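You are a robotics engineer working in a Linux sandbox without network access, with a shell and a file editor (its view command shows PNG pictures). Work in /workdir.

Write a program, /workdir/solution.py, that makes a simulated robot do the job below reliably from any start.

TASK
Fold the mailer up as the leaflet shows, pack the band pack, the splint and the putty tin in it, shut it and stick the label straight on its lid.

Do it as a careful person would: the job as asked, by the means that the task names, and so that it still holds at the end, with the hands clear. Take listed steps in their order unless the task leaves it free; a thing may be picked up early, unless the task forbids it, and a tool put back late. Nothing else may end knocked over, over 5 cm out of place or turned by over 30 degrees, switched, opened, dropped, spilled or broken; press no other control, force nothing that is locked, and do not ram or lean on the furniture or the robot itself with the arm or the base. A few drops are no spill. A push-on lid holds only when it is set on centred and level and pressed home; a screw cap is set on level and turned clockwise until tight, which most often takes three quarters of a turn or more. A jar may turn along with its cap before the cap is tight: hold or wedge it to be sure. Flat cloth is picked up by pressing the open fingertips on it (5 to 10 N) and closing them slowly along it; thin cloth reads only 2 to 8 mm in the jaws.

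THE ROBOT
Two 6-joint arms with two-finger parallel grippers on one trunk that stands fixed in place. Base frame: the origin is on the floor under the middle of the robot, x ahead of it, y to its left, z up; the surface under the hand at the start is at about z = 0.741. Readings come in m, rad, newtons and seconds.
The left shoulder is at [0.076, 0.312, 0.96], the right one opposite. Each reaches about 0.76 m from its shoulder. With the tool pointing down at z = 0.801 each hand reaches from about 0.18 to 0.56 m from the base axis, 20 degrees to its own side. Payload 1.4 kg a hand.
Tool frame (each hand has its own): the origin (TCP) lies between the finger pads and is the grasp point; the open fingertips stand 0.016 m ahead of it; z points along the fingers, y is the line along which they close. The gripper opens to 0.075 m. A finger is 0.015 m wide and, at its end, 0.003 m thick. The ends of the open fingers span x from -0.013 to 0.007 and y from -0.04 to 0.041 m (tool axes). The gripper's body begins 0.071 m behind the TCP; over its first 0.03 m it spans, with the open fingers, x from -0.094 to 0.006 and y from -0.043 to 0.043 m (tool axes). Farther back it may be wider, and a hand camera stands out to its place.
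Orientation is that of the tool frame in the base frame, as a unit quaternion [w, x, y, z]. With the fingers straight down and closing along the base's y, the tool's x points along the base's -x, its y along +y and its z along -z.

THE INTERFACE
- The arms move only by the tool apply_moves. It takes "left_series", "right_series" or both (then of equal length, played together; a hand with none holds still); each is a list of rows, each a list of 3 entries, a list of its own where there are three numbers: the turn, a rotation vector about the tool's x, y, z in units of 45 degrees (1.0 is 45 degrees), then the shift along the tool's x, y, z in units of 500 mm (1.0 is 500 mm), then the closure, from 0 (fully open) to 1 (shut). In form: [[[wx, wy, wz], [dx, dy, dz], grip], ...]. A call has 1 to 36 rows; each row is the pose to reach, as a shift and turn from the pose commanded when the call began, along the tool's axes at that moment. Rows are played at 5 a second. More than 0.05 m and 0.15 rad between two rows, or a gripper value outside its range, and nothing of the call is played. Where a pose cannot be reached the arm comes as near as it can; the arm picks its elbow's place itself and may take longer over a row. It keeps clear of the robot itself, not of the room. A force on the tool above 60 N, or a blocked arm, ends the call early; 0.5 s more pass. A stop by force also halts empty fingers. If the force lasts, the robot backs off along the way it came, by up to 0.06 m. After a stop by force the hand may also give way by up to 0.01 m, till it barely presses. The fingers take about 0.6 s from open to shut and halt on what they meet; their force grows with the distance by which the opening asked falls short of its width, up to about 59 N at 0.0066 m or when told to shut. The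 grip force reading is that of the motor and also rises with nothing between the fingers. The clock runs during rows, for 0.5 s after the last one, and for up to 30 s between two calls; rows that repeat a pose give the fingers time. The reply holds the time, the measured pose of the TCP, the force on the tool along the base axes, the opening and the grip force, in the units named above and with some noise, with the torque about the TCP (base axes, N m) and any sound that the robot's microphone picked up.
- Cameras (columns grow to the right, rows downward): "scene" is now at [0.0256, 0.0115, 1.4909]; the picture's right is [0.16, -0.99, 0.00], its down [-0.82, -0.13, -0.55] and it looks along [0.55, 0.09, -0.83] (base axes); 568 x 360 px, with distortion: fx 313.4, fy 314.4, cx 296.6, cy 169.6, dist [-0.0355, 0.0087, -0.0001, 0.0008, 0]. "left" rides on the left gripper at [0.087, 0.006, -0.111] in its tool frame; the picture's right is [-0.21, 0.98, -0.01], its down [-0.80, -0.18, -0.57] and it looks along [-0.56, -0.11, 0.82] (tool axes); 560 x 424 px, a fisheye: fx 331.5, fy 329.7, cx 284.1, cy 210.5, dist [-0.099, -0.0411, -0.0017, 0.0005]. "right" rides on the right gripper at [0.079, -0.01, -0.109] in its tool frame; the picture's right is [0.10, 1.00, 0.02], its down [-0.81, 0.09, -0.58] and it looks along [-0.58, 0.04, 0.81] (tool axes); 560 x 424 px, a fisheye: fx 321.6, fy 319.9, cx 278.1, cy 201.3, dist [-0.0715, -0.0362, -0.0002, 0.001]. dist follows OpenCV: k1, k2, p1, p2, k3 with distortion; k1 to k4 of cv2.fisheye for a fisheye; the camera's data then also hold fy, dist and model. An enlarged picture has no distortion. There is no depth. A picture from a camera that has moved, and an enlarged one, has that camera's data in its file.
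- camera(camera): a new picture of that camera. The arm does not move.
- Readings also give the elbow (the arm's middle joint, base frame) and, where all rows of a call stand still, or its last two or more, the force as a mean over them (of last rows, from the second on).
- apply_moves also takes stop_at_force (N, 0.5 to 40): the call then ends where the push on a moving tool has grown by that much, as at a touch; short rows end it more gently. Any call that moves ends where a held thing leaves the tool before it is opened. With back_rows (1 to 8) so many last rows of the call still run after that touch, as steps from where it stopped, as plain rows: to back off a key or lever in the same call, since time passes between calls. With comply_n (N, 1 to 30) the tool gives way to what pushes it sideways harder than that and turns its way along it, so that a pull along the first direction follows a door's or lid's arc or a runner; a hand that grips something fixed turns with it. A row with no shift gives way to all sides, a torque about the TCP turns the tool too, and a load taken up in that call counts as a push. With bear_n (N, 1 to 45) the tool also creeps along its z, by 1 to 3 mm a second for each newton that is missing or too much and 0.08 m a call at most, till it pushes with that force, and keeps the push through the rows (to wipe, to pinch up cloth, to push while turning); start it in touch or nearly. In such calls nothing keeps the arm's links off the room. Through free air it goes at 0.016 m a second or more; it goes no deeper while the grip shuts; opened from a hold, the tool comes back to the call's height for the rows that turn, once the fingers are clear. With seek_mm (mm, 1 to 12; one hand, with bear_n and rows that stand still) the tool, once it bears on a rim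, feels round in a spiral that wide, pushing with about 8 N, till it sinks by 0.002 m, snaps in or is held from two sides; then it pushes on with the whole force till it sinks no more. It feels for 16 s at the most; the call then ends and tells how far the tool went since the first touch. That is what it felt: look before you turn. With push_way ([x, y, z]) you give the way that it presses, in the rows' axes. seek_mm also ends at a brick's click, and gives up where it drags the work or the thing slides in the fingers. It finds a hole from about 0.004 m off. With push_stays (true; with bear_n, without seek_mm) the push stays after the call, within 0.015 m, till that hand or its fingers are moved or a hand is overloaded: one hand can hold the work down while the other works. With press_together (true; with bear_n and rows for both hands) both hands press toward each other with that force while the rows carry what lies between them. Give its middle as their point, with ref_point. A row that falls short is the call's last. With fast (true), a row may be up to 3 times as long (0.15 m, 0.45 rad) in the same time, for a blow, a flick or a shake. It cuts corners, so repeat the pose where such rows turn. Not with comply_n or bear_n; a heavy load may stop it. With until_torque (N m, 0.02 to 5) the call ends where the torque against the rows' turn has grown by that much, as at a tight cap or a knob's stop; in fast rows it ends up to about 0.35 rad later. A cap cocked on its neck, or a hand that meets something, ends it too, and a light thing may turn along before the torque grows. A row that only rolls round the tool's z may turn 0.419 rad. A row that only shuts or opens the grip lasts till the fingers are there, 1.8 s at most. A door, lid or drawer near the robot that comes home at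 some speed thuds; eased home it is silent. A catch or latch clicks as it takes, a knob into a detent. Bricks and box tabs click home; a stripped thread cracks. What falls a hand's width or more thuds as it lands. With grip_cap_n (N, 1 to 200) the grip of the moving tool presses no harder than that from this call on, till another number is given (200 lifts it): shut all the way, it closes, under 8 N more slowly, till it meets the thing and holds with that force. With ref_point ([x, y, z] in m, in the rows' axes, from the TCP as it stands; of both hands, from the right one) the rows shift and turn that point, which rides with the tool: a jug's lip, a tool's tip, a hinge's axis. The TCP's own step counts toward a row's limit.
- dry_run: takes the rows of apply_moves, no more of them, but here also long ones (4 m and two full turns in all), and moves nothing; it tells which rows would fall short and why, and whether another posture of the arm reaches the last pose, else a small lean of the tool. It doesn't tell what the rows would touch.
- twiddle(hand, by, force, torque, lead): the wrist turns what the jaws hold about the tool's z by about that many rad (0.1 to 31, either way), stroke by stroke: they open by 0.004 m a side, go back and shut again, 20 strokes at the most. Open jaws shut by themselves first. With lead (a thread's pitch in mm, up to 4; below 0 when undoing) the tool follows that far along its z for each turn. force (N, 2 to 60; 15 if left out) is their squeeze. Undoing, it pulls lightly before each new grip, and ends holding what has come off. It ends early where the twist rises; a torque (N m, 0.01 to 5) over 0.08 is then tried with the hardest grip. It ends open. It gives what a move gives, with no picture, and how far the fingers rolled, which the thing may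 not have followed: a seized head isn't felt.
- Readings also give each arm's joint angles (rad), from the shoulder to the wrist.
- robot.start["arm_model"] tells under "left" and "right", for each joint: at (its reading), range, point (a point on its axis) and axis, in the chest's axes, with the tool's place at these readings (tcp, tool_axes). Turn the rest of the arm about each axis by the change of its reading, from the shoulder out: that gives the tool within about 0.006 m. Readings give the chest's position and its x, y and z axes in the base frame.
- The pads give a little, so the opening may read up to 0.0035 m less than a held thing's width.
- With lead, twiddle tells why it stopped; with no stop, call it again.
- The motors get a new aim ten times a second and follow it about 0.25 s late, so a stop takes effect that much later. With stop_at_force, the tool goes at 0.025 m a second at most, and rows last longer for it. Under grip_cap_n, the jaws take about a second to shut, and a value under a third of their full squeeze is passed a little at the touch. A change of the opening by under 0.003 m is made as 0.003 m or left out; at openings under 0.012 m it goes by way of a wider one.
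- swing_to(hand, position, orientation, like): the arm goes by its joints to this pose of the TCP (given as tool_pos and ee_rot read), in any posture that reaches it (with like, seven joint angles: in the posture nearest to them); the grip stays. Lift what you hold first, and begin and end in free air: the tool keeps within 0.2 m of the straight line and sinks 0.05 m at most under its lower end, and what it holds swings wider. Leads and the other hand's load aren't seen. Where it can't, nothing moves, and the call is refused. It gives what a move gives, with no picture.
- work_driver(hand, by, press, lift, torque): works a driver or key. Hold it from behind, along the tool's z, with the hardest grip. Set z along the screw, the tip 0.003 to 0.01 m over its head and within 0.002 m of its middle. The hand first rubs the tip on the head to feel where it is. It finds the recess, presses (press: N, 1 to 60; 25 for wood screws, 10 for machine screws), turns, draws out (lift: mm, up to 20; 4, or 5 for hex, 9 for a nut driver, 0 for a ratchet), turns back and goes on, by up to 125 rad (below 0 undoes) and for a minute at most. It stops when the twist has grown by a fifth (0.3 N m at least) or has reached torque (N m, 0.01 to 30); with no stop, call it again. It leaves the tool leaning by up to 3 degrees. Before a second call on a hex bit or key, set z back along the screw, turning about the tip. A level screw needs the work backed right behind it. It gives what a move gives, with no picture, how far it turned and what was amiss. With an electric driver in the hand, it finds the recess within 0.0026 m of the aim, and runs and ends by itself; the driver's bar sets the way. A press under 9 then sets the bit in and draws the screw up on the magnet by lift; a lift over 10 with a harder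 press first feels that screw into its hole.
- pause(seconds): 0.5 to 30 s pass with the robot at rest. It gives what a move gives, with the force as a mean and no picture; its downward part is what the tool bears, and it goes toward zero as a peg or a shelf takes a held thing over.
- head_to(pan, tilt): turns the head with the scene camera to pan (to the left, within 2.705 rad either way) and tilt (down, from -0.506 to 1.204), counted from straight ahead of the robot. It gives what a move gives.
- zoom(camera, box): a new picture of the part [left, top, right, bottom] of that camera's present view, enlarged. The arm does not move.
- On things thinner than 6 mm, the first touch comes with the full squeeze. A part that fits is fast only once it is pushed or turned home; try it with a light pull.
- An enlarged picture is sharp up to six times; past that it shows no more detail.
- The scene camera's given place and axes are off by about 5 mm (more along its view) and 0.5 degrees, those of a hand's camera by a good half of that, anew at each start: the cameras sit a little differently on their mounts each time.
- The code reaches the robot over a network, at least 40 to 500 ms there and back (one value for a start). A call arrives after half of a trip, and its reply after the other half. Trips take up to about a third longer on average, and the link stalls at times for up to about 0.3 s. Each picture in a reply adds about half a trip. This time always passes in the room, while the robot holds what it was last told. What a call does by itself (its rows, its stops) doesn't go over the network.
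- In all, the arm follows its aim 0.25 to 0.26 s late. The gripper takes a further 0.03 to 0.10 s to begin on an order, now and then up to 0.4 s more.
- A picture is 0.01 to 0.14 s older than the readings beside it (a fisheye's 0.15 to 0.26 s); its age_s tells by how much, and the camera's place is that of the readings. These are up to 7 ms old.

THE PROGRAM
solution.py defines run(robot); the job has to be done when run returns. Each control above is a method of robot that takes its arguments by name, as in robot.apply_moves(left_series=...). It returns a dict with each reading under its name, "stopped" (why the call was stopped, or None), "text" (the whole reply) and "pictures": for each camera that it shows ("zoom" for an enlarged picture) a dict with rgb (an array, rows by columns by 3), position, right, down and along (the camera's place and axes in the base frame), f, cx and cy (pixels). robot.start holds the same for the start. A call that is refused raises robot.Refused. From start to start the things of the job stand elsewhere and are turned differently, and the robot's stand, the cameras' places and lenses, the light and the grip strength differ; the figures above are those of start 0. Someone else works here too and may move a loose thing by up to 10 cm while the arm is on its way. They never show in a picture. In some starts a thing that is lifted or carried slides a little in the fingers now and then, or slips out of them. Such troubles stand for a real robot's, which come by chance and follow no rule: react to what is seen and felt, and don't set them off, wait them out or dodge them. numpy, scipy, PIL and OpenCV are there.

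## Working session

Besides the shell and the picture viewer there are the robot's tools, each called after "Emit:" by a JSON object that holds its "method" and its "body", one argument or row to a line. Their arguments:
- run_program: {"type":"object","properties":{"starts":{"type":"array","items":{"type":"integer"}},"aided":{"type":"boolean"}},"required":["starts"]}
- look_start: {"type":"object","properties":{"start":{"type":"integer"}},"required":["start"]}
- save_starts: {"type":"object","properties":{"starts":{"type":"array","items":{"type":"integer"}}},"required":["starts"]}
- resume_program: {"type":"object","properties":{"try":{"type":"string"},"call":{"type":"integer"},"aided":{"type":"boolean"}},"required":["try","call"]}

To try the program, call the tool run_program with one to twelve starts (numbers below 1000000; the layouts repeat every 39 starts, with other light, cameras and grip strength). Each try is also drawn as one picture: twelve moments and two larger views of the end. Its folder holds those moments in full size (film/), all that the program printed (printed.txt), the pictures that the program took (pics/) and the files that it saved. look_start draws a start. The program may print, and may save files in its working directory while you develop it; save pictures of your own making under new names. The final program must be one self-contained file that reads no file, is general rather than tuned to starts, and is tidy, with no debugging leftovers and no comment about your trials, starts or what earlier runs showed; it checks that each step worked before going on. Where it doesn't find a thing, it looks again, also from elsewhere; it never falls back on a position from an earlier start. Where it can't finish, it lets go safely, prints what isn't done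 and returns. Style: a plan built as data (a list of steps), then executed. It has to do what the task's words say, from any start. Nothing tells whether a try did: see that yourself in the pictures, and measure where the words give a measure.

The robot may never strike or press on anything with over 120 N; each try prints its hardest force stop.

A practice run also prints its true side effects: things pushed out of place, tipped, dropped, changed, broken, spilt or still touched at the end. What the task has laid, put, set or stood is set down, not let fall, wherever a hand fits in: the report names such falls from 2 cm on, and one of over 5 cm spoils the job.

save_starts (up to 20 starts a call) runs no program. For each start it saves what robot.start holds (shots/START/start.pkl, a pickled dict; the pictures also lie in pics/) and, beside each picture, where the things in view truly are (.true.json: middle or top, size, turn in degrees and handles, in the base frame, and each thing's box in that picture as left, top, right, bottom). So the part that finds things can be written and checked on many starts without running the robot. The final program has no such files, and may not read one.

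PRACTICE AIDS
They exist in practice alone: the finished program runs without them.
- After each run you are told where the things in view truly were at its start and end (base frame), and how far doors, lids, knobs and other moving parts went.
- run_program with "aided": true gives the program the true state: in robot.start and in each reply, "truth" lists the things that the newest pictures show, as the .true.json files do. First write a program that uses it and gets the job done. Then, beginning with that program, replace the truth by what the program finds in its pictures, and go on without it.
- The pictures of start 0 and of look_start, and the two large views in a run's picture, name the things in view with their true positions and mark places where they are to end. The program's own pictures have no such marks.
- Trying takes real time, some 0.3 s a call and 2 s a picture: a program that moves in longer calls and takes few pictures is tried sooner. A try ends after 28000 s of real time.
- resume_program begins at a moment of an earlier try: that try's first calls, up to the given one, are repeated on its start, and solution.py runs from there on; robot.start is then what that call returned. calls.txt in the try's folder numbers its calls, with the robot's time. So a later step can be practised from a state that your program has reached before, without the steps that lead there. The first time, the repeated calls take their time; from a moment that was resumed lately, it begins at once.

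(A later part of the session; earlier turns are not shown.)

```bash
cd /workdir && cut -c1-320 runs/127_start51/log.txt | head -34
```

```text
left wing P8.5 z[1 4 -8]: 7:lag[-7 -2 -2]F[-6 1 -0] 15:lag[-8 -3 -3]F[-7 0 -1] 22:lag[-8 -3 -4]F[-7 1 -0] 29:lag[-8 -3 -3]F[-7 0 2] 11:lag[-57 9 -8]F[1 2 -0]
  SEEN [183s] [457 119 737] -85 err[4 -2] -0.4 c[95] 0s | Lw=9
right inner P8 z[-2 1 -9]: 2/3/2:lag[3 1 -1]F[7 1 0] 2/8/8:lag[2 1 -2]F[7 -0 -1] 2/14/13:lag[2 1 -3]F[8 -1 2] 0/-0/-0:lag[40 5 -8]F[-0 0 0]
  SEEN [223s] [457 119 737] -85 err[4 -2] -0.3 c[95] 1s | Lw=12
left front ear P7 z[2 0 -9]: 9:lag[-2 1 -1]F[-5 0 -0] 16:lag[-2 1 -0]F[-6 -1 0] 27:lag[-2 1 -3]F[-6 -1 2] 33:lag[-2 1 -1]F[-6 0 2] 41:lag[-2 1 -1]F[-5 -0 2]
  SEEN [267s] [456 119 737] -85 err[3 -2] -0.3 c[95] 1s | Lfe=17 Lw=13
right back ear P7 z[-1 4 -8]: 4:lag[3 3 2]F[6 -0 -0] 13:lag[2 3 2]F[6 -0 -0] 24:lag[3 3 -1]F[5 0 0] 33:lag[4 3 -2]F[6 0 2] 44:lag[5 3 -3]F[6 -1 3]
  SEEN [315s] [456 119 737] -85 err[3 -2] -0.3 c[95] 1s | Lfe=17 Lw=12 Rbe=20
```

```bash
cd /workdir && for s in 39 66; do echo == $s; awk '/^STEP.*stand the back/{p=1} p' runs/120_start$s/log.txt | grep -E "STEP|SEEN|>>|PRINT|DRAG" | sed -E 's/\[[0-9]+s\] //; s/ cpu [0-9]+//; s/SEEN.*\|//; s/STEP \[[0-9]+s /\n/; s/\(the readings.*one//' | tr -s ' ' | awk 'BEGIN{ORS=""} /^$/{print "\n"} {print $0 ";"}' | cut -c1-330; echo; done
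```

```text
== 39

;#478] stand the back wall up (0); F=66 B=88 Lfe=-4 Lbe=-14 Lw=30 Rfe=-4 Rbe=-16;
;#494] straighten the left wing (0); F=66 B=88 Lfe=-4 Lbe=-16 Lw=4 Rfe=-4 Rbe=-16;
;#511] stand the front wall up (0); F=88 B=88 Lfe=-11 Lbe=-16 Lw=4 Rfe=-12 Rbe=-16;
;#527] turn in the left back ear (0); F=88 B=83 Lfe=-13 Lbe=83 Lw=4 Rfe=-13 Rbe=-16;
;#541] turn in the left front ear (0); F=84 B=83 Lfe=88 Lbe=83 Lw=4 Rfe=-12 Rbe=-16;
;#555] turn in the right back ear (0); F=83 B=80 Lfe=87 Lbe=83 Lw=4 Rfe=-12 Rbe=85;
;#569] turn in the right front ear (0); F=82 B=79 Lfe=87 Lbe=82 Lw=4 Rfe=86 Rbe=84;
;#584] prise up the left side (0); F=82 B=79 lid=3 Lfe=87 Lbe=83 Li=22 Lw=5 Rfe=86 Rbe=83;
;#599] raise the left side (0); F=82 B=79 lid=3 Lfe=87 Lbe=83 Li=27 Lw=5 Rfe=86 Rbe=85;
;#614] raise the left side (1); F=82 B=78 Lfe=87 Lbe=82 Lo=51 Li=32 Lw=4 Rfe=85 Rbe=84;
;#629] prise up the right side (0); F=82 B=78 Lfe=86 Lbe=83 Lo=51 Li=32 Lw=4 Rfe=85 Rbe=84 Ri=19;
;#644] raise the right side (0); F=81 B=78 Lfe=87 Lbe=82 Lo=51 Li=31 Lw=4 Rfe=86 Rbe=84 Ro=51 Ri=36;
;#660] lock the left side (0); F=89 B=87 Lfe=87 Lbe=86 Lo=45 Li=31 Lw=4 Rfe=86 Rbe=87 Ro=46 Ri=32; >> heard: click, click lock_side; F=88 B=87 Lfe=87 Lbe=86 Lo=90 Li=180 Lw=5 Rfe=87 Rbe=86 Ro=47 Ri=34; F=88 B=87 Lw=5 Rfe=87 Rbe=86 Ro=46 Ri=31;
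;#689] lock the right side (0); F=87 B=88 Lw=5 Rfe=87 Rbe=86 Ro=54 Ri=101;
;#718] lock the right side (1); >> stopped in row 1 (right hand): the force on the tool passed its limit at 84 N lock_side; F=87 B=87 Lw=5 Rfe=87 Rbe=86 Ro=87 Ri=107(!179);
;#740] lock the right side (2); >> heard: click, click lock_side; F=89 B=88 Lw=5 Rfe=87 Rbe=86 Ro=87 Ri=108;
;#768] lock the right side (3); F=89 B=88 Lw=5 Rfe=87 Rbe=86 Ro=87 Ri=108;
;#796] lock the right side (4); F=89 B=89 Lw=5 Rfe=87 Rbe=86 Ro=87 Ri=108;
;#824] lock the right side (5); F=89 B=89 Lw=5 Rfe=88 Rbe=86 Ro=87 Ri=108;
;#852] lock the right side (6); F=89 B=89 Lw=5 Rfe=88 Rbe=86 Ro=87 Ri=109;PRINT Not done: lock the right side; pack the band pack; pack the splint; pack the putty tin; bend the lid's wings; fold the tuck flap; fold the left wing; fold the right wing; shut the lid; stick the label on;

== 66

;#263] stand the back wall up (0); F=78 B=87 Lbe=-14 Lw=12 Rbe=-15;
;#279] stand the front wall up (0); F=89 B=88 Lfe=-16 Lbe=-14 Lw=12 Rfe=-16 Rbe=-14;
;#295] turn in the left back ear (0); F=89 B=83 Lfe=-16 Lbe=82 Lw=11 Rfe=-16 Rbe=-14;
;#308] turn in the left front ear (0); F=86 B=81 Lfe=84 Lbe=84 Lw=12 Rfe=-16 Rbe=-14;
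;#324] turn in the right back ear (0); F=86 B=79 Lfe=84 Lbe=84 Lw=12 Rfe=-16 Rbe=85;
;#337] turn in the right front ear (0); F=86 B=79 Lfe=83 Lbe=84 Lw=12 Rfe=84 Rbe=85;
;#353] prise up the left side (0); DRAG 3 to [410 40 750] -90, got to [410 40 750] -90; F=88 B=78 lid=3 Lfe=83 Lbe=83 Lw=12 Rfe=84 Rbe=83; F=88 B=78 lid=3 Lfe=84 Lbe=84 Li=18 Lw=13 Rfe=84 Rbe=84;
;#380] raise the left side (0); F=85 B=78 lid=3 Lfe=84 Lbe=82 Lo=52 Li=38 Lw=13 Rfe=84 Rbe=85;
;#394] prise up the right side (0); F=85 B=78 Lfe=86 Lbe=82 Lo=51 Li=37 Lw=13 Rfe=83 Rbe=84 Ri=6;
;#409] prise up the right side (1); F=85 B=78 Lfe=85 Lbe=83 Lo=51 Li=36 Lw=13 Rfe=83 Rbe=84 Ri=18;
;#424] raise the right side (0); F=83 B=79 Lfe=85 Lbe=83 Lo=52 Li=35 Lw=12 Rfe=83 Rbe=84 Ro=52 Ri=40(!33);
;#438] lock the left side (0); F=89 B=86 lid=3 Lfe=85 Lbe=86 Lo=48 Li=34 Lw=13 Rfe=83 Rbe=86 Ro=49 Ri=39(!33); >> stopped in row 3 (left hand): the held thing left the tool; the commanded pose is now the measured one heard: click, click lock_side; F=87 B=88 Lfe=85(!90) Lbe=86 Lo=89 Li=180 Lw=15 Rfe=87 Rbe=86 Ro=47 Ri=37(!32); F=
;#467] lock the right side (0); >> stopped in row 2 (right hand): the held thing left the tool; the commanded pose is now the measured one lock_side; >> heard: click, click come_to_rest; >> stopped in row 2 (right hand): the force on the tool passed its limit at 60 N lock_side;PRINT Could not lock the right side: a hand was stop
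;#496] lock the right side (1); F=89 B=89 Lw=15 Rfe=82 Rbe=82 Ro=86 Ri=108;
;#524] lock the right side (2); F=89 B=89 Lw=16 Rfe=82 Rbe=82 Ro=86 Ri=110;
;#552] lock the right side (3); F=89 B=89 Lw=16 Rfe=82 Rbe=82 Ro=86 Ri=109;
;#580] lock the right side (4); DRAG 4 to [398 121 750] -90, got to [398 121 750] -90; F=89 B=89 Lw=16 Rfe=87 Rbe=83 Ro=89 Ri=7; >> stopped in row 8 (right hand): the held thing left the tool; the commanded pose is now the measured one lock_side; F=89 B=89 Lw=16 Rfe=87 Rbe=83 Ro=88 Ri=7;
;#624] lock the right side (5); DRAG 4 to [366 16 750] -89, got to [366 16 750] -89; F=89 B=89 Lw=16 Rfe=82(!90) Rbe=80 Ro=89 Ri=8; >> right hand out of reach, approached as far as the arm can: row 3 (row 3: the arm would meet the robot's body; short by 0.005 m and 0.017 rad) lock_side; F=89 B=90 Lw=15 Rfe=79(!90) Rbe=80 Ro=87 R
;#662] lock the right side (6); DRAG 4 to [423 80 750] -92, got to [423 80 750] -92; F=89 B=90 Lw=16 Rfe=84 Rbe=83 Ro=89 Ri=107; F=89 B=89 Lw=16 Rfe=84 Rbe=83 Ro=90 Ri=107;PRINT Not done: lock the right side; pack the band pack; pack the splint; pack the putty tin; bend the lid's wings; fold the tuck flap; fold the left wing; fo
```

```bash
cd /workdir; cat > s.sh <<'EOF'
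# sh s.sh RUN FROMPATTERN [TOPATTERN]: one line a step
awk -v a="$2" -v b="${3:-@@@}" '/^STEP/{if($0~a)p=1; if($0~b)p=0} p' runs/$1/log.txt | grep -E "${G:-STEP|SEEN|>>|PRINT|DRAG|CRASH|STUCK|MOVED}" | sed -E 's/\[[0-9]+s\] //; s/ cpu [0-9]+//; s/SEEN.*\|//; s/^STEP \[[0-9]+s /@/; s/\(the readings.*one//; s/; the commanded pose is now the measured one//; s/stopped in row//; s/the force on the tool passed its limit at/FORCE/; s/out of reach, approached as far as the arm can//; s/the held thing left the tool/slip/; s/, got to.*//; s/Not done:.*/NOT DONE/; s/ the / /g' | sed -E "s/${X:-@@@}//g" | tr -s ' ' | tr '\n' ';' | sed 's/;@#/\n#/g' | cut -c1-${W:-260}; echo
EOF
for s in 40 42 52 62 77; do echo == $s; X=' (lid|Lw|[LR][fb]e)=[-0-9]+(\(![0-9]+\))?' W=200 sh s.sh 120_start$s "lock the left" "pack the"; done
```

```text
== 40
@#344] lock left side (0); F=87 B=86 Lo=39 Li=35 Ro=40 Ri=35; MOVED mailer [7 -7 3] 0 ; >> 3 (left hand): FORCE 60 N left hand : row 3 (row 3: arm would meet robot's body; short by 0.008 m and 0.017 r
#384] lock left side (1); >> 5 (left hand): slip lock_side; F=83 B=82 Lo=54 Li=112 Ro=43 Ri=31
#416] lock left side (2); F=87 B=85 Lo=43 Li=110 Ro=43 Ri=32; >> 3 (left hand): slip lock_side; >> heard: click, click lock_side; F=85 B=87 Lo=90 Li=180 Ro=42 Ri=33; F=85 B=87 Ro=41 Ri=33
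#446] lock right side (0); >> left hand : row 3 (row 3: arm would meet robot's body; short by 0.004 m and 0.017 rad) lock_side; F=87 B=87 Ro=53 Ri=101
#475] lock right side (1); >> left hand : row 2 (row 2: arm would meet robot's body; short by 0.003 m and 0.017 rad) lock_side; F=87 B=88 Ro=86 Ri=114
#503] lock right side (2); DRAG 3 to [423 -0 737] -96; MOVED mailer [0 0 -5] 0 step_back>travel>let_go; F=88 B=88 Ro=86 Ri=113(!177); DRAG 2 to [423 -0 737] -88; F=88 B=88 Ro=87 Ri=112(!177); MOVED ma

== 42
@#421] lock left side (0); F=87 B=88 Lo=51 Li=34 Ro=40 Ri=34; MOVED mailer [7 -6 2] 1 ; >> 3 (left hand): arm was blocked lock_side; F=86 B=86 Lo=54 Li=110 Ro=43 Ri=33
#460] lock left side (1); F=89 B=86 Lo=53 Li=110 Ro=44 Ri=31
#488] lock left side (2); MOVED mailer [4 -3 2] 0 ; >> 4 (left hand): slip lock_side; >> heard: click, click lock_side; F=87 B=88 Lo=90 Li=180 Ro=43 Ri=32; F=87 B=88 Ro=43 Ri=32
#519] lock right side (0); F=87 B=88 Ro=53 Ri=105
#548] lock right side (1); F=87 B=88 Ro=87 Ri=106
#576] lock right side (2); MOVED mailer [3 3 0] 0 ; >> 3 (right hand): slip heard: click, click lock_side; F=88 B=89 Ro=89 Ri=180; F=89 B=89;

== 52
@#568] lock left side (0); DRAG 3 to [410 55 743] -90; F=87 B=80 Lo=49 Li=33 Ro=49 Ri=32; F=87 B=87 Lo=47 Li=34 Ro=45 Ri=31(!35); >> 3 (left hand): slip lock_side; F=86 B=83 Lo=53 Li=103 Ro=43 Ri=30(!
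#618] lock left side (1); F=86 B=85 Lo=51 Li=102 Ro=42 Ri=33; >> heard: click, click lock_side; F=87 B=87 Lo=90 Li=180 Ro=40 Ri=33; F=87 B=87 Ro=41 Ri=35
#638] lock right side (0); F=87 B=87 Ro=53 Ri=100
#667] lock right side (1); >> heard: click, click lock_side; F=88 B=89 Ro=89 Ri=180; F=89 B=89;

== 62
@#459] lock left side (0); F=85 B=88 Lo=47 Li=38 Ro=42 Ri=33; >> left hand : row 3 (row 3: arm would meet robot's body; short by 0.007 m and 0.017 rad) ; right hand out of reach, approached as far as 
#495] lock left side (1); F=92 B=87 Lo=50 Li=103 Ro=41 Ri=33; >> left hand : row 3 (row 3: arm would meet robot's body; short by 0.005 m and 0.017 rad) lock_side; F=91 B=87 Lo=53 Li=105 Ro=42 Ri=33
#533] lock left side (2); >> heard: click, click lock_side; F=90 B=87 Lo=90 Li=180 Ro=41 Ri=33; F=90 B=87 Ro=41 Ri=34
#547] lock right side (0); >> left hand : row 2 (row 2: arm would meet robot's body; short by 0.004 m and 0.017 rad) lock_side; F=90 B=88 Ro=53 Ri=98
#566] lock right side (1); DRAG 3 to [422 85 749] -90; F=89 B=88 Ro=53 Ri=97; MOVED mailer [4 -1 1] 0 ; >> 1 (right hand): FORCE 89 N lock_side; F=90 B=87 Ro=53 Ri=107
#600] lock right side (2); F=89 B=87 Ro=89 Ri=67
#628] lock right side (3); MOVED mailer [2 4 1] 0 ; >> 3 (right hand): slip lock_side; >> heard: click, click lock_side; F=89 B=88 Ro=89 Ri=180; F=90 B=89;

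== 77
@#405] lock left side (0); F=87 B=86 Lo=51 Li=34 Ro=42 Ri=29; F=85 B=82 Lo=54 Li=103 Ro=43 Ri=29
#440] lock left side (1); F=86 B=87 Lo=52 Li=101 Ro=43 Ri=30; >> heard: click, click lock_side; F=87 B=86 Lo=87 Li=114(!179) Ro=41 Ri=32; F=87 B=87 Ro=40 Ri=31
#460] lock right side (0); F=87 B=87 Ro=53 Ri=103
#489] lock right side (1); F=87 B=87 Ro=89 Ri=67
#517] lock right side (2); MOVED mailer [2 4 0] 0 ; >> 26 (right hand): slip lock_side; F=87 B=87 Ro=89 Ri=67
#549] lock right side (3); >> heard: click, click lock_side; F=88 B=88 Ro=89 Ri=180; F=89 B=89;
```

```bash
cd /workdir && cat src/shut.py
```

```text
# ---------------------------------------------------------------- shutting the lid

SHUT = {"lid": 90, "tuck": 92, "left wing": 92, "right wing": 92, "front": 90, "back": 90}
LID_TOP = np.array([0, 0, 65]) * MM


def flap_spot(hand, flap, radius):
    """A place of the flat blank (mm) on a flap of the lid, so far from its crease."""
    return (SIDE[hand] * 20, 244 + radius) if flap == "tuck" else (SIDE[hand] * (92.2 + radius), 186)


def flap_bending(hand, flap, angles, over, rest, press):
    """Stops that take a flap of the standing lid by its faces, bend it over and let it go where it should rest."""
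    s, now = SIDE[hand], angles[flap]
    skews = np.arange(20, 71, 10)

    def stop(angle, opening=0, back=0):
        grasp = astride(flap, *flap_spot(hand, flap, 20), {**angles, flap: angle}, [angle], 270 - s * skews,
                        closure=closure_for(opening), force=(0, 0, 0 if opening else -press), speed=0.08)
        return replace(grasp, poses=grasp.poses @ pose(None, -back * MM * EZ), costs=np.tile((skews / 30 - 1.6) ** 2, 2))

    return ([stop(now, 40, 65), stop(now, 40), stop(now)] + [stop(angle) for angle in np.linspace(now, over, 6)[1:]]
            + [stop((over + rest) / 2), stop(rest), stop(rest, 40), stop(rest, 40, 5), stop(rest, 40, 65)])


def flap_nipping(hand, flap, angles):
    """Stops that roll a bent flap over with one finger and nip it flat against the lid."""
    lid, now = folded(angles)["lid"][:3, :3], angles[flap]
    inward, out = lid[:, 2], lid @ np.cross(EZ, PANELS[flap][2])

    def stop(angle, off=0):
        then = {**angles, flap: angle}
        place = folded(then)[flap]
        point = apply(place, np.array([*flap_spot(hand, flap, 38), 0]) * MM) / MM + off * out
        opening = 38 * math.sin(max(angle, 90) * DEG) + np.interp(angle, (110, 135, 170), (16, 7, 2))
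        like = both(near(2, -out, 70), near(1, inward, np.interp(angle, (90, 150), (30, 17)), True))
        push = np.interp(angle, (now, now + 40, 130, 170), (0, 1, 0.8, 0)) * (5 if flap == "tuck" else 3.2)
        return touch(point, -place[:3, 2], like, inward, angles=then, closure=closure_for(opening), speed=0.04,
                     without=(flap, "lid"), force=-push * out)

    way = [stop(now, 22)] + [stop(angle) for angle in np.linspace(now, 172 if flap == "tuck" else 158, 7)]
    return way + eased([stop(95, 30)] + [stop(angle) for angle in (95, 115, 135, 155)])


def work_flaps(bench, *strokes):
    strokes = [bench.begin(stroke) for stroke in strokes]
    for part, dwell in ((slice(2), 0.5), (slice(2, -5), 6), (slice(-5, -2), 0.5)):
        bench.play(*(stroke[part] for stroke in strokes))
        bench.rig.wait(dwell)
    bench.play(*(stroke[-2:] for stroke in strokes))
    for stroke in strokes:
        flap = stroke.stops[-1].without[0]
        bench.angles[flap] = stroke.stops[-1].angles[flap]


def straighten_wing(bench, attempt):
    """A wing that was bent in lifting the lid is in the way of the hand that locks the side."""
    stroke = bench.plan("left", flap_bending("left", "left wing", bench.angles, -20, 8, 0))
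    bench.hold([(x, 0) for x in (55, 75, 30)], stroke, press=14)
    work_flaps(bench, stroke)


def bend_wings(bench, attempt):
    """Bends both wings at once: their twists on the box then cancel."""
    work_flaps(bench, *(bench.plan(hand, flap_bending(hand, f"{hand} wing", bench.angles, 90, 48, 2)) for hand in HANDS))


def fold_tuck(bench, attempt):
    stops = flap_nipping if bench.angles["tuck"] > 28 else partial(flap_bending, over=82, rest=43, press=5)
    work_flaps(bench, bench.plan("left", stops("left", "tuck", bench.angles)))


def fold_wing(bench, attempt, hand):
    s, angles = SIDE[hand], bench.angles
    stroke = bench.plan(hand, flap_nipping(hand, f"{hand} wing", angles))
    grasps = [astride("front", -s * x, -96, angles, [angles["front"]], 90 - s * np.arange(0, 41, 10)) for x in (0, 20, 40)]
    bench.clamp(OTHER[hand], bench.holding_pose(OTHER[hand], either(grasps), [stroke], 18), 18)
    work_flaps(bench, stroke)


def lid_lowering(hand, angles):
    """Stops that lower the lid by its fold: one finger pushes the lid, the other guides the tuck behind the front wall."""
    x, flaps = SIDE[hand] * 25, ("lid", "tuck", "front", "left wing", "right wing")

    def stop(angle, wider=0, guide=0.0, press=0.0, high=0):
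        then, lean = {**angles, "lid": angle}, np.interp(angle, (0, 70, 90), (-12, 38, 15))
        place, slant = folded(then)["lid"], min(angle - lean, 34) * DEG
        opening = 26 / math.cos(slant)
        point = apply(place, np.array([x, 231 - opening * math.sin(slant), 0]) * MM) / MM
        turns, costs = leaning(-EY, lean, (0,))
        return touch(point + high * (EZ - 0.25 * place[:3, 2]), -place[:3, 2], lambda _: costs, EY, turns, angles=then,
                     closure=closure_for(opening + wider), force=place[:3, :3] @ (0, -guide, press), without=flaps, speed=0.05)

    return ([stop(angles["lid"], 12, high=40), stop(angles["lid"], 12, high=14)]
            + [stop(angle, 0, 3.5, 2 * bool(k)) for k, angle in enumerate(np.linspace(angles["lid"], 73, 7))]
            + [stop(75, 30, 0, 3), stop(84, 30, 0, 5), stop(90, 30, 0, 10), stop(90, 30), stop(50, 30, high=40)])


def check_lid(bench):
    """A half-open lid has much the outline of a shut one, but shows edges where that would be plain."""
    bench.achieved.discard("lid")
    find_mailer(bench)
    view = bench.eyes.close_up(apply(bench.mailer, LID_TOP), 0.16, 0.1)
    top = LID_TOP + np.stack(np.meshgrid(np.arange(-82, 83), np.arange(-46, 50), [0]), -1)[:, :, 0] * MM
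    shades = cv2.blur(hues(sample(view.rgb, view.project(apply(bench.mailer, top)))), (15, 5))
    steps = np.linalg.norm(shades[7:] - shades[:-7], axis=2)
    if bench.angles["lid"] > 85 and steps.mean(1).max() < 0.08:
        bench.angles.update(SHUT)
        bench.achieved.add("lid")
    else:
        bench.seen["lid"] = bench.angles["lid"] = min(bench.angles["lid"], 50)


def shut_lid(bench, attempt):
    plan_labelling(bench)  # once it is shut, the box cannot be moved
    stroke = bench.plan("left", lid_lowering("left", bench.angles))
    bench.play(bench.begin(stroke)[:-2])
    home = bench.short_of(stroke[:-2])[2] > -5 * MM
    bench.rig.wait(3 if home else 0.5)
    bench.play(stroke[-2:])
    bench.angles["lid"] = 45
    bench.step_back()
    bench.seen, bench.angles = bench.angles, {**bench.angles, **SHUT}
    check_lid(bench)
```

```bash
cd /workdir && cat > exp/k1.py <<'EOF'
def tell(b,hand,tag):
    s=SIDE[hand];shot(b,(s*80,0,30),.13);F=b.mailer[:3,:3].T@b.arms[hand].force;T=TRUE_ANGLES
    log(f" {tag}: tip{b.tip(hand)} o{b.arms[hand].opening*1e3:.0f} F{F} |",*('%.0f'%T[n]+'?'*(n not in FRESH) for n in (*side_panels(hand),'front','back')),'tilt',TRUTH['mailer']['tilt'])
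def lock(b,hand):
    stand_walls(b)
    way_in = side_seating(hand, [(86, 21, 30, 34, 3.5, 2), (95, 23, 22, 20, 4, 2), (95, 23, 17, 15, 5, 6)])
    way_out = side_seating(hand, [(95, 23, 19, 18, 1, 0), (82, 20, 30, 44, 0, 0), (78, 12, 100, 70, 0, 0)])
    st = b.plan(hand, side_rolling(hand, 14, b.angles) + way_in + way_out)
    b.hold([(-SIDE[hand] * x, y) for x in (25, 45, 10) for y in (0, 25)], st, press=18)
    b.play(b.begin(st)[:3]);b.rig.heard = ""
    for k in range(4,11): b.play(st[k:k+1]);tell(b,hand,k)
    for press in (12,18,23):
      for wide in (11,14.5):
        stop=side_seating(hand,[(95,23,17,wide,6,press)])[0]
        if "click" not in b.rig.heard: b.play(Stroke(hand, [stop], b.mailer @ stop.poses));tell(b,hand,f'P{press} w{wide}')
    b.play(st[-3:]);b.angles.update(side_angles(hand, *((90, 180) if "click" in b.rig.heard else (52, 105))));b.step_back();find_mailer(b)
    if b.angles[hand+' outer']>82: b.achieved.add(hand+' side');return True
def go(b):
    lock(b,'left') or lock(b,'left')
    lock(b,'right')
EOF
sh r.sh 120_start77 405 k1; grep "#405" runs/120_start77/log.txt
```

```text
STEP [872s #405] lock the left side (0) cpu 82
```

Emit:
{"method": "resume_program", "body": {
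  "try": "120_start77",
  "call": 405,
  "aided": true
}}

```text
start 77: the program ran to its end; ended at 1069 s after 119 calls; force stops 0; side effects: none; picture: runs/128_start77/film.png
truly, at the start (base frame, m): mailer middle [0.43, 0.056, 0.749], turned -93.0 degrees; band pack middle [0.501, 0.33, 0.757], turned -116.0 degrees; mailer inside top [0.434, 0.055, 0.751], turned -93.0 degrees; splint middle [0.403, 0.406, 0.757], turned 78.0 degrees; putty tin middle [0.348, -0.229, 0.757], turned 0.0 degrees; label middle [0.521, -0.179, 0.823], turned -122.0 degrees; mailer right front ear middle [0.332, -0.067, 0.749], turned to -0.0 degrees (shut 90.0, open 0.0); mailer front wall middle [0.338, 0.06, 0.749], turned to 0.0 degrees (shut 90.0, open 0.0); mailer right outer wall middle [0.424, -0.079, 0.749], turned to 0.0 degrees (shut 90.0, open 0.0); mailer left front ear middle [0.345, 0.187, 0.749], turned to -0.0 degrees (shut 90.0, open 0.0); mailer right wall top middle [0.422, -0.114, 0.749], turned to 0.0 degrees (shut 90.0, open 0.0); mailer right inner wall middle [0.42, -0.148, 0.749], turned to 0.0 degrees (shut 90.0, open 0.0); mailer left wall top middle [0.439, 0.225, 0.749], turned to 0.0 degrees (shut 90.0, open 0.0); mailer left outer wall middle [0.437, 0.19, 0.749], turned to 0.0 degrees (shut 90.0, open 0.0); mailer left inner wall middle [0.441, 0.26, 0.749], turned to 0.0 degrees (shut 90.0, open 0.0); mailer right back ear middle [0.516, -0.076, 0.749], turned to 0.0 degrees (shut 90.0, open 0.0)
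truly, at the end (base frame, m): mailer middle [0.392, 0.05, 0.749], turned -98.0 degrees; band pack middle [0.327, 0.538, 0.757], turned 180.0 degrees; mailer inside top [0.396, 0.049, 0.751], turned -98.0 degrees; splint middle [0.477, 0.519, 0.757], turned 0.0 degrees; putty tin middle [0.421, -0.345, 0.757], turned -19.0 degrees; label middle [0.521, -0.179, 0.822], turned -122.0 degrees; mailer left lid wing middle [0.467, 0.155, 0.873], turned to 17.4 degrees (shut 90.0, open 0.0); mailer left wall top middle [0.405, 0.149, 0.813], turned to 80.2 degrees (shut 90.0, open 0.0); mailer left front ear middle [0.37, 0.154, 0.78], turned to 89.5 degrees (shut 90.0, open 0.0); mailer left outer wall middle [0.405, 0.152, 0.781], turned to 89.6 degrees (shut 90.0, open 0.0); mailer left inner wall middle [0.405, 0.145, 0.782], turned to 99.1 degrees (shut 90.0, open 0.0); mailer left back ear middle [0.44, 0.144, 0.78], turned to 89.5 degrees (shut 90.0, open 0.0); mailer right wall top middle [0.373, -0.091, 0.802], turned to 56.5 degrees (shut 90.0, open 0.0); label feeder middle [0.553, -0.198, 0.785], turned -122.0 degrees; mailer right lid wing middle [0.443, -0.073, 0.873], turned to 0.9 degrees (shut 90.0, open 0.0); mailer right inner wall middle [0.377, -0.063, 0.82], turned to 43.5 degrees (shut 90.0, open 0.0)
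truly, parts that move: mailer right front ear turns from 90 (shut) to 0 (open) degrees: -0 at the start, -58.7 to 147.3 on the way, 85.2 at the end; mailer front wall turns from 90 (shut) to 0 (open) degrees: 0 at the start, 0 to 156.5 on the way, 87.8 at the end; mailer right outer wall turns from 90 (shut) to 0 (open) degrees: 0 at the start, -0.1 to 90.4 on the way, 90.4 at the end; mailer left front ear turns from 90 (shut) to 0 (open) degrees: -0 at the start, -58.7 to 142.2 on the way, 89.5 at the end; mailer right wall top turns from 90 (shut) to 0 (open) degrees: 0 at the start, 0 to 99.5 on the way, 56.5 at the end; mailer right inner wall turns from 90 (shut) to 0 (open) degrees: 0 at the start, 0 to 75.3 on the way, 43.5 at the end; mailer left wall top turns from 90 (shut) to 0 (open) degrees: 0 at the start, -0.1 to 80.7 on the way, 80.2 at the end; mailer left outer wall turns from 90 (shut) to 0 (open) degrees: 0 at the start, 0 to 91.4 on the way, 89.6 at the end
```

```bash
cd /workdir && cut -c1-150 runs/128_start77/log.txt | head -70
```

```text
  SEEN [896s] [387 55 752] -98 err[-3 5] -0.8 c[94] 2s | F=86 B=87 Lfe=87(!83) Lbe=88 Lo=51 Li=34 Lw=16 Rfe=81 Rbe=85 Ro=43 Ri=28(!33)
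 4: tip[-86 19 70] o44 F[-1 -2 4] | 91 59 18 96 96 85 79 tilt 0
 5: tip[-85 20 62] o40 F[-3 -1 5] | 91 65 35 101 98 85 79 tilt 0
 6: tip[-86 21 58] o33 F[-4 -7 8] | 91 60 59 104 97 84 79 tilt 0
 7: tip[-89 23 52] o26 F[-4 -5 8] | 91 56 84 97 94 85 80 tilt 0
 8: tip[-100 28 41] o33 F[4 -4 7] | 89 56 99 89 89 85 80 tilt 0
   >> [924s] stopped in row 1 (left hand): the held thing left the tool; the commanded pose is now the measured one  lock
 9: tip[-102 31 33] o19 F[4 -0 3] | 90 58 116 90 90 85 82 tilt 0
 10: tip[-103 27 20] o15 F[2 -0 6] | 90 58 120 90 90 85 82 tilt 0
 P12 w11: tip[-102 27 19] o12 F[1 1 12] | 90 60 119 90 90 85 82 tilt 0
 P12 w14.5: tip[-102 27 19] o14 F[6 0 8] | 90 61 117 90 90 85 83 tilt 0
 P18 w11: tip[-103 25 18] o12 F[4 1 13] | 90 65 115 90 90 85 83 tilt 0
 P18 w14.5: tip[-103 25 18] o15 F[4 -1 14] | 90 67 110 90 90 85 83 tilt 0
 P23 w11: tip[-104 22 15] o12 F[1 -1 24] | 90 69 110 91 91 85 83 tilt 0
 P23 w14.5: tip[-103 22 15] o15 F[4 0 18] | 90 70 107 90 90 85 83 tilt 0
  SEEN [953s] [389 54 752] -98 err[-3 5] -0.1 c[95] 3s | F=85 B=82 Lfe=88(!83) Lbe=88 Lo=54 Li=106 Lw=19 Rfe=79 Rbe=82 Ro=42 Ri=28(!33)
  SEEN [974s] [389 54 752] -98 err[-3 5] -0.1 c[95] 2s | F=85 B=85 Lfe=90(!82) Lbe=88 Lo=53 Li=106 Lw=20 Rfe=79 Rbe=83 Ro=41 Ri=27(!33)
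 4: tip[-87 12 55] o42 F[-2 0 -1] | 88 41 74 89 89 84 86 tilt 0
 5: tip[-86 11 47] o38 F[-1 -1 2] | 90 47 83 90 90 84 86 tilt 0
 6: tip[-87 12 40] o32 F[-3 -4 5] | 90 52 92 90 90 84 86 tilt 0
 7: tip[-89 13 36] o27 F[-1 -2 4] | 90 54 100 90 90 84 86 tilt 0
 8: tip[-114 15 26] o34 F[2 -1 2] | 90 62 118 90 90 84 86 tilt 0
 9: tip[-109 18 21] o20 F[3 -2 3] | 90 62 117 90 90 84 86 tilt 0
 10: tip[-106 18 16] o16 F[2 -2 8] | 90 79 102 90 90 84 86 tilt 0
   >> [1005s]  heard: click, click lock
 P12 w11: tip[-105 18 16] o12 F[1 -3 14] | 90 81 100 90 90 86 86 tilt 0
  SEEN [1018s] [390 54 752] -98 err[-2 4] -0.1 c[95] 1s | F=87 B=86 Lfe=90 Lbe=86 Lo=90 Li=180 Lw=20 Rfe=79 Rbe=82 Ro=43 Ri=31
 4: tip[86 18 69] o43 F[4 -3 6] | 90 53 24 90 90 87 87 tilt 0
 5: tip[85 19 59] o40 F[2 1 5] | 90 76 25 90 90 88 87 tilt 0
 6: tip[86 20 52] o35 F[4 -1 4] | 90 95 24 90 90 88 87 tilt 0
 7: tip[89 20 49] o26 F[8 -3 9] | 90 100 37 90 90 88 87 tilt 0
 8: tip[102 24 37] o32 F[-0 -2 4] | 90 99 60 90 90 88 87 tilt 0
 9: tip[97 24 35] o20 F[5 -4 14] | 89 98 62 90 90 88 87 tilt 0
 10: tip[97 24 33] o19 F[5 -8 18] | 90 92 70 90 90 88 87 tilt 0
 P12 w11: tip[99 22 30] o19 F[6 -10 23] | 90 92 70 90 90 88 87 tilt 0
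 P12 w14.5: tip[98 22 32] o19 F[4 -11 24] | 90 91 71 90 90 88 87 tilt 0
 P18 w11: tip[101 20 26] o18 F[4 -10 28] | 90 90 72 90 90 88 87 tilt 0
 P18 w14.5: tip[102 20 26] o18 F[0 -10 26] | 90 89 74 90 90 88 87 tilt 0
 P23 w11: tip[101 18 24] o18 F[4 -11 31] | 90 89 74 90 90 88 88 tilt 0
 P23 w14.5: tip[102 18 24] o18 F[3 -11 29] | 90 88 75 90 90 88 88 tilt 0
  SEEN [1069s] [391 54 752] -98 err[-1 4] 0.2 c[96] 1s | F=87 B=87 Lw=19 Rfe=79 Rbe=82 Ro=53 Ri=102
```

```bash
cd /workdir && cat > exp/k2.py <<'EOF'
def tell(b,hand,tag):
    s=SIDE[hand];shot(b,(s*80,0,30),.13);F=b.mailer[:3,:3].T@b.arms[hand].force;T=TRUE_ANGLES
    log(f" {tag}: tip{b.tip(hand)} o{b.arms[hand].opening*1e3:.0f} F{F} |",*('%.0f'%T[n]+'?'*(n not in FRESH) for n in (*side_panels(hand),'front','back')),TRUTH['mailer']['tilt'] or '')
def side_angles(hand, outer, rolled):
    top = np.interp(rolled, (0, 68, 117, 150, 180), (0, 45, 65, 70, 66))
    return dict(zip(side_panels(hand), (outer, top, rolled - top)))
def side_rolling(hand, y, angles):
    s, outer, inner = SIDE[hand], f"{hand} outer", f"{hand} inner"
    now = np.array([angles[outer], rolled(angles, hand)])
    def stop(raised, rolled, off=0):
        then = {**side_angles(hand, raised, rolled), "back": 93}
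        places = folded(then)
        high, radius = np.interp(rolled, (90, 130, 170), (50, 34, 23)), np.interp(rolled, (100, 180), (48, 44))
        point = apply(places[inner], np.array([s * (173.1 + radius), y, -off]) * MM) / MM
        span = point - apply(places[outer], np.array([s * (103.2 + high), y, 0]) * MM) / MM
        turns, costs = leaning(s * EX, min(42, math.atan2(span[2], -s * span[0]) / DEG), (0,))
        share = np.clip((raised - now[0]) / (88 - now[0]), 0, 1)
        return touch(point, -places[inner][:3, 2], lambda _: costs, -s * EX, turns, angles=then, speed=0.04,
                     closure=closure_for(min(60, np.linalg.norm(span) + off)), without=side_panels(hand),
                     force=share * np.array([-2.4 * s, 0, np.interp(raised + rolled, (110, 170, 200, 230, 255), (0, -2.5, -2, 0, 3))]))
    upright = 88, max(now[1], 100)
    way = [*np.linspace(now, upright, 4), *np.linspace(upright, (89, 178), 6)[1:]]
    return [stop(*now, 20)] + [stop(*pair) for pair in way]
def lock(b,hand):
    stand_walls(b)
    way_in = side_seating(hand, [(95, 20, 22, 13, 0, 0), (95, 23, 17, 14, 3, 6)])
    way_out = side_seating(hand, [(95, 23, 19, 18, 1, 0), (82, 20, 30, 44, 0, 0), (78, 12, 100, 70, 0, 0)])
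    st = b.plan(hand, side_rolling(hand, 16, b.angles) + way_in + way_out)
    log(*[(inverse(b.mailer)@T)[:3,2]*9 for T in st.poses[:11]])
    b.hold([(-SIDE[hand] * x, y) for x in (25, 45, 60) for y in (0, 25)], st, press=18)
    b.play(b.begin(st)[:2]);b.rig.heard = ""
    for k in range(3,12): b.play(st[k:k+1]);tell(b,hand,f'{k} lag{b.mailer[:3,:3].T@b.short_of(st[:k+1])*1e3}')
    for press in (12,18,23):
      for wide in (11,14.5):
        stop=side_seating(hand,[(95,23,17,wide,4,press)])[0]
        if "click" not in b.rig.heard: b.play(Stroke(hand, [stop], b.mailer @ stop.poses));tell(b,hand,f'P{press} w{wide}')
    b.play(st[-3:]);b.angles.update(side_angles(hand, *((90, 180) if "click" in b.rig.heard else (52, 105))));b.step_back();find_mailer(b)
    if b.angles[hand+' outer']>82: b.achieved.add(hand+' side');return True
def go(b):
    lock(b,'left') or lock(b,'left')
    lock(b,'right')
EOF
sh r.sh 120_start77 405 k2
```

```text
(no output)
```

Emit:
{"method": "resume_program", "body": {
  "try": "120_start77",
  "call": 405,
  "aided": true
}}

```text
start 77: the program ran to its end; ended at 969 s after 59 calls; force stops 0; side effects: none; picture: runs/129_start77/film.png
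truly, at the start (base frame, m): mailer middle [0.43, 0.056, 0.749], turned -93.0 degrees; band pack middle [0.501, 0.33, 0.757], turned -116.0 degrees; mailer inside top [0.434, 0.055, 0.751], turned -93.0 degrees; splint middle [0.403, 0.406, 0.757], turned 78.0 degrees; putty tin middle [0.348, -0.229, 0.757], turned 0.0 degrees; label middle [0.521, -0.179, 0.823], turned -122.0 degrees; mailer right front ear middle [0.332, -0.067, 0.749], turned to -0.0 degrees (shut 90.0, open 0.0); mailer front wall middle [0.338, 0.06, 0.749], turned to 0.0 degrees (shut 90.0, open 0.0); mailer right outer wall middle [0.424, -0.079, 0.749], turned to 0.0 degrees (shut 90.0, open 0.0); mailer left front ear middle [0.345, 0.187, 0.749], turned to -0.0 degrees (shut 90.0, open 0.0); mailer right wall top middle [0.422, -0.114, 0.749], turned to 0.0 degrees (shut 90.0, open 0.0); mailer right inner wall middle [0.42, -0.148, 0.749], turned to 0.0 degrees (shut 90.0, open 0.0); mailer left wall top middle [0.439, 0.225, 0.749], turned to 0.0 degrees (shut 90.0, open 0.0); mailer left outer wall middle [0.437, 0.19, 0.749], turned to 0.0 degrees (shut 90.0, open 0.0); mailer left inner wall middle [0.441, 0.26, 0.749], turned to 0.0 degrees (shut 90.0, open 0.0); mailer right back ear middle [0.516, -0.076, 0.749], turned to 0.0 degrees (shut 90.0, open 0.0)
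truly, at the end (base frame, m): mailer middle [0.404, 0.044, 0.749], turned -103.0 degrees; band pack middle [0.327, 0.538, 0.757], turned 180.0 degrees; mailer inside top [0.408, 0.043, 0.751], turned -103.0 degrees; splint middle [0.477, 0.519, 0.757], turned 0.0 degrees; putty tin middle [0.421, -0.345, 0.757], turned -19.0 degrees; label middle [0.521, -0.179, 0.822], turned -122.0 degrees; mailer left wall top middle [0.438, 0.189, 0.797], turned to 24.8 degrees (shut 90.0, open 0.0); mailer left inner wall middle [0.433, 0.167, 0.821], turned to 68.7 degrees (shut 90.0, open 0.0); mailer left front ear middle [0.391, 0.154, 0.782], turned to 82.3 degrees (shut 90.0, open 0.0); mailer right inner wall middle [0.366, -0.116, 0.825], turned to 12.4 degrees (shut 90.0, open 0.0); mailer left outer wall middle [0.433, 0.167, 0.772], turned to 45.4 degrees (shut 90.0, open 0.0); mailer left lid wing middle [0.494, 0.138, 0.874], turned to 30.2 degrees (shut 90.0, open 0.0); mailer right wall top middle [0.369, -0.105, 0.792], turned to 20.6 degrees (shut 90.0, open 0.0); mailer left back ear middle [0.465, 0.136, 0.783], turned to 83.7 degrees (shut 90.0, open 0.0); mailer right lid wing middle [0.453, -0.086, 0.872], turned to 0.9 degrees (shut 90.0, open 0.0); label feeder middle [0.553, -0.198, 0.785], turned -122.0 degrees
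truly, parts that move: mailer right front ear turns from 90 (shut) to 0 (open) degrees: -0 at the start, -0 to 83.3 on the way, 82 at the end; mailer front wall turns from 90 (shut) to 0 (open) degrees: 0 at the start, 0 to 85.6 on the way, 84.5 at the end; mailer right outer wall turns from 90 (shut) to 0 (open) degrees: 0 at the start, 0 to 50.2 on the way, 39.6 at the end; mailer left front ear turns from 90 (shut) to 0 (open) degrees: -0 at the start, -0 to 111.3 on the way, 82.3 at the end; mailer right wall top turns from 90 (shut) to 0 (open) degrees: 0 at the start, 0 to 20.9 on the way, 20.6 at the end; mailer right inner wall turns from 90 (shut) to 0 (open) degrees: 0 at the start, 0 to 12.5 on the way, 12.4 at the end; mailer left wall top turns from 90 (shut) to 0 (open) degrees: 0 at the start, 0 to 44.6 on the way, 24.8 at the end; mailer left outer wall turns from 90 (shut) to 0 (open) degrees: 0 at the start, 0 to 91.9 on the way, 45.4 at the end
```

```bash
cd /workdir && cut -c1-150 runs/129_start77/log.txt | head -70; tail -5 runs/129_start77/printed.txt
```

```text
  SEEN [896s] [387 55 752] -98 err[-3 5] 0.0 c[95] 3s | F=86 B=88 Lfe=87(!83) Lbe=88 Lo=51 Li=34 Lw=16 Rfe=81 Rbe=85 Ro=43 Ri=28(!33)
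[6 2 -6] [6 4 -6] [4 7 -4] [3 7 -4] [1 7 -5] [1 7 -5] [0 7 -5] [-0 7 -6] [-0 7 -6] [-1 7 -6] [-0 6 -6]
 3 lag[-3 2 -0]: tip[-95 14 76] o60 F[-1 -0 3] | 90 37 18 90 95 85 69 
 4 lag[-4 -3 -6]: tip[-76 19 68] o57 F[-2 -2 5] | 91 45 46 96 98 85 69 
 5 lag[-3 -6 -10]: tip[-76 22 62] o52 F[-4 -2 4] | 92 35 69 105 97 85 70 
 6 lag[-4 -9 -18]: tip[-78 25 59] o44 F[-5 -6 9] | 92 26 86 111 96 84 70 
 7 lag[-8 -16 -25]: tip[-78 32 58] o38 F[-9 -8 6] | 92 17 101 109 94 84 70 
 8 lag[-13 -20 -30]: tip[-79 36 57] o36 F[-8 -8 9] | 91 13 107 106 93 84 70 
 9 lag[-19 -23 -33]: tip[-80 39 58] o34 F[-7 -8 9] | 91 12 109 98 92 84 70 
   MOVED mailer [924s] [4 -1 0] -1 
 10 lag[-18 -25 -34]: tip[-83 45 57] o33 F[-6 -12 14] | 91 11 111 95 91 84 71 
 11 lag[-17 -23 -38]: tip[-85 45 56] o32 F[-3 -14 24] | 90 12 111 90 91 84 71 
 P12 w11: tip[-86 43 51] o32 F[-3 -15 30] | 90 13 111 90 90 84 72 
 P12 w14.5: tip[-87 43 50] o31 F[-2 -15 25] | 90 14 112 90 90 84 72 
 P18 w11: tip[-88 43 49] o30 F[-2 -18 32] | 90 15 112 90 90 84 73 
 P18 w14.5: tip[-89 43 50] o30 F[-2 -16 29] | 90 15 112 90 90 84 73 
 P23 w11: tip[-89 42 49] o28 F[-3 -18 34] | 90 16 113 90 90 84 73 
 P23 w14.5: tip[-90 43 49] o28 F[-2 -16 33] | 90 17 113 90 90 84 74 
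  SEEN [949s] [402 49 752] -103 err[-2 5] -0.5 c[95] 3s | F=85 B=75 Lfe=87(!83) Lbe=88(!83) Lo=54 Li=91 Lw=55 Rfe=79 Rbe=85 Ro=43 Ri=27(!33)
  SEEN [969s] [402 50 752] -104 err[-2 6] -0.7 c[96] 2s | F=85 B=81 Lfe=89(!82) Lbe=86 Lo=49 Li=90 Lw=33 Rfe=79 Rbe=85 Ro=44 Ri=28(!33)
why: reach 1 of 1
  why z [-0 6 -6] x [-0 -6 -6] table/trunk 39 other 90 {'left wing': -2}
Trouble the left hand has no room at stop 10 of its stroke @lock>plan>plan_stroke
```

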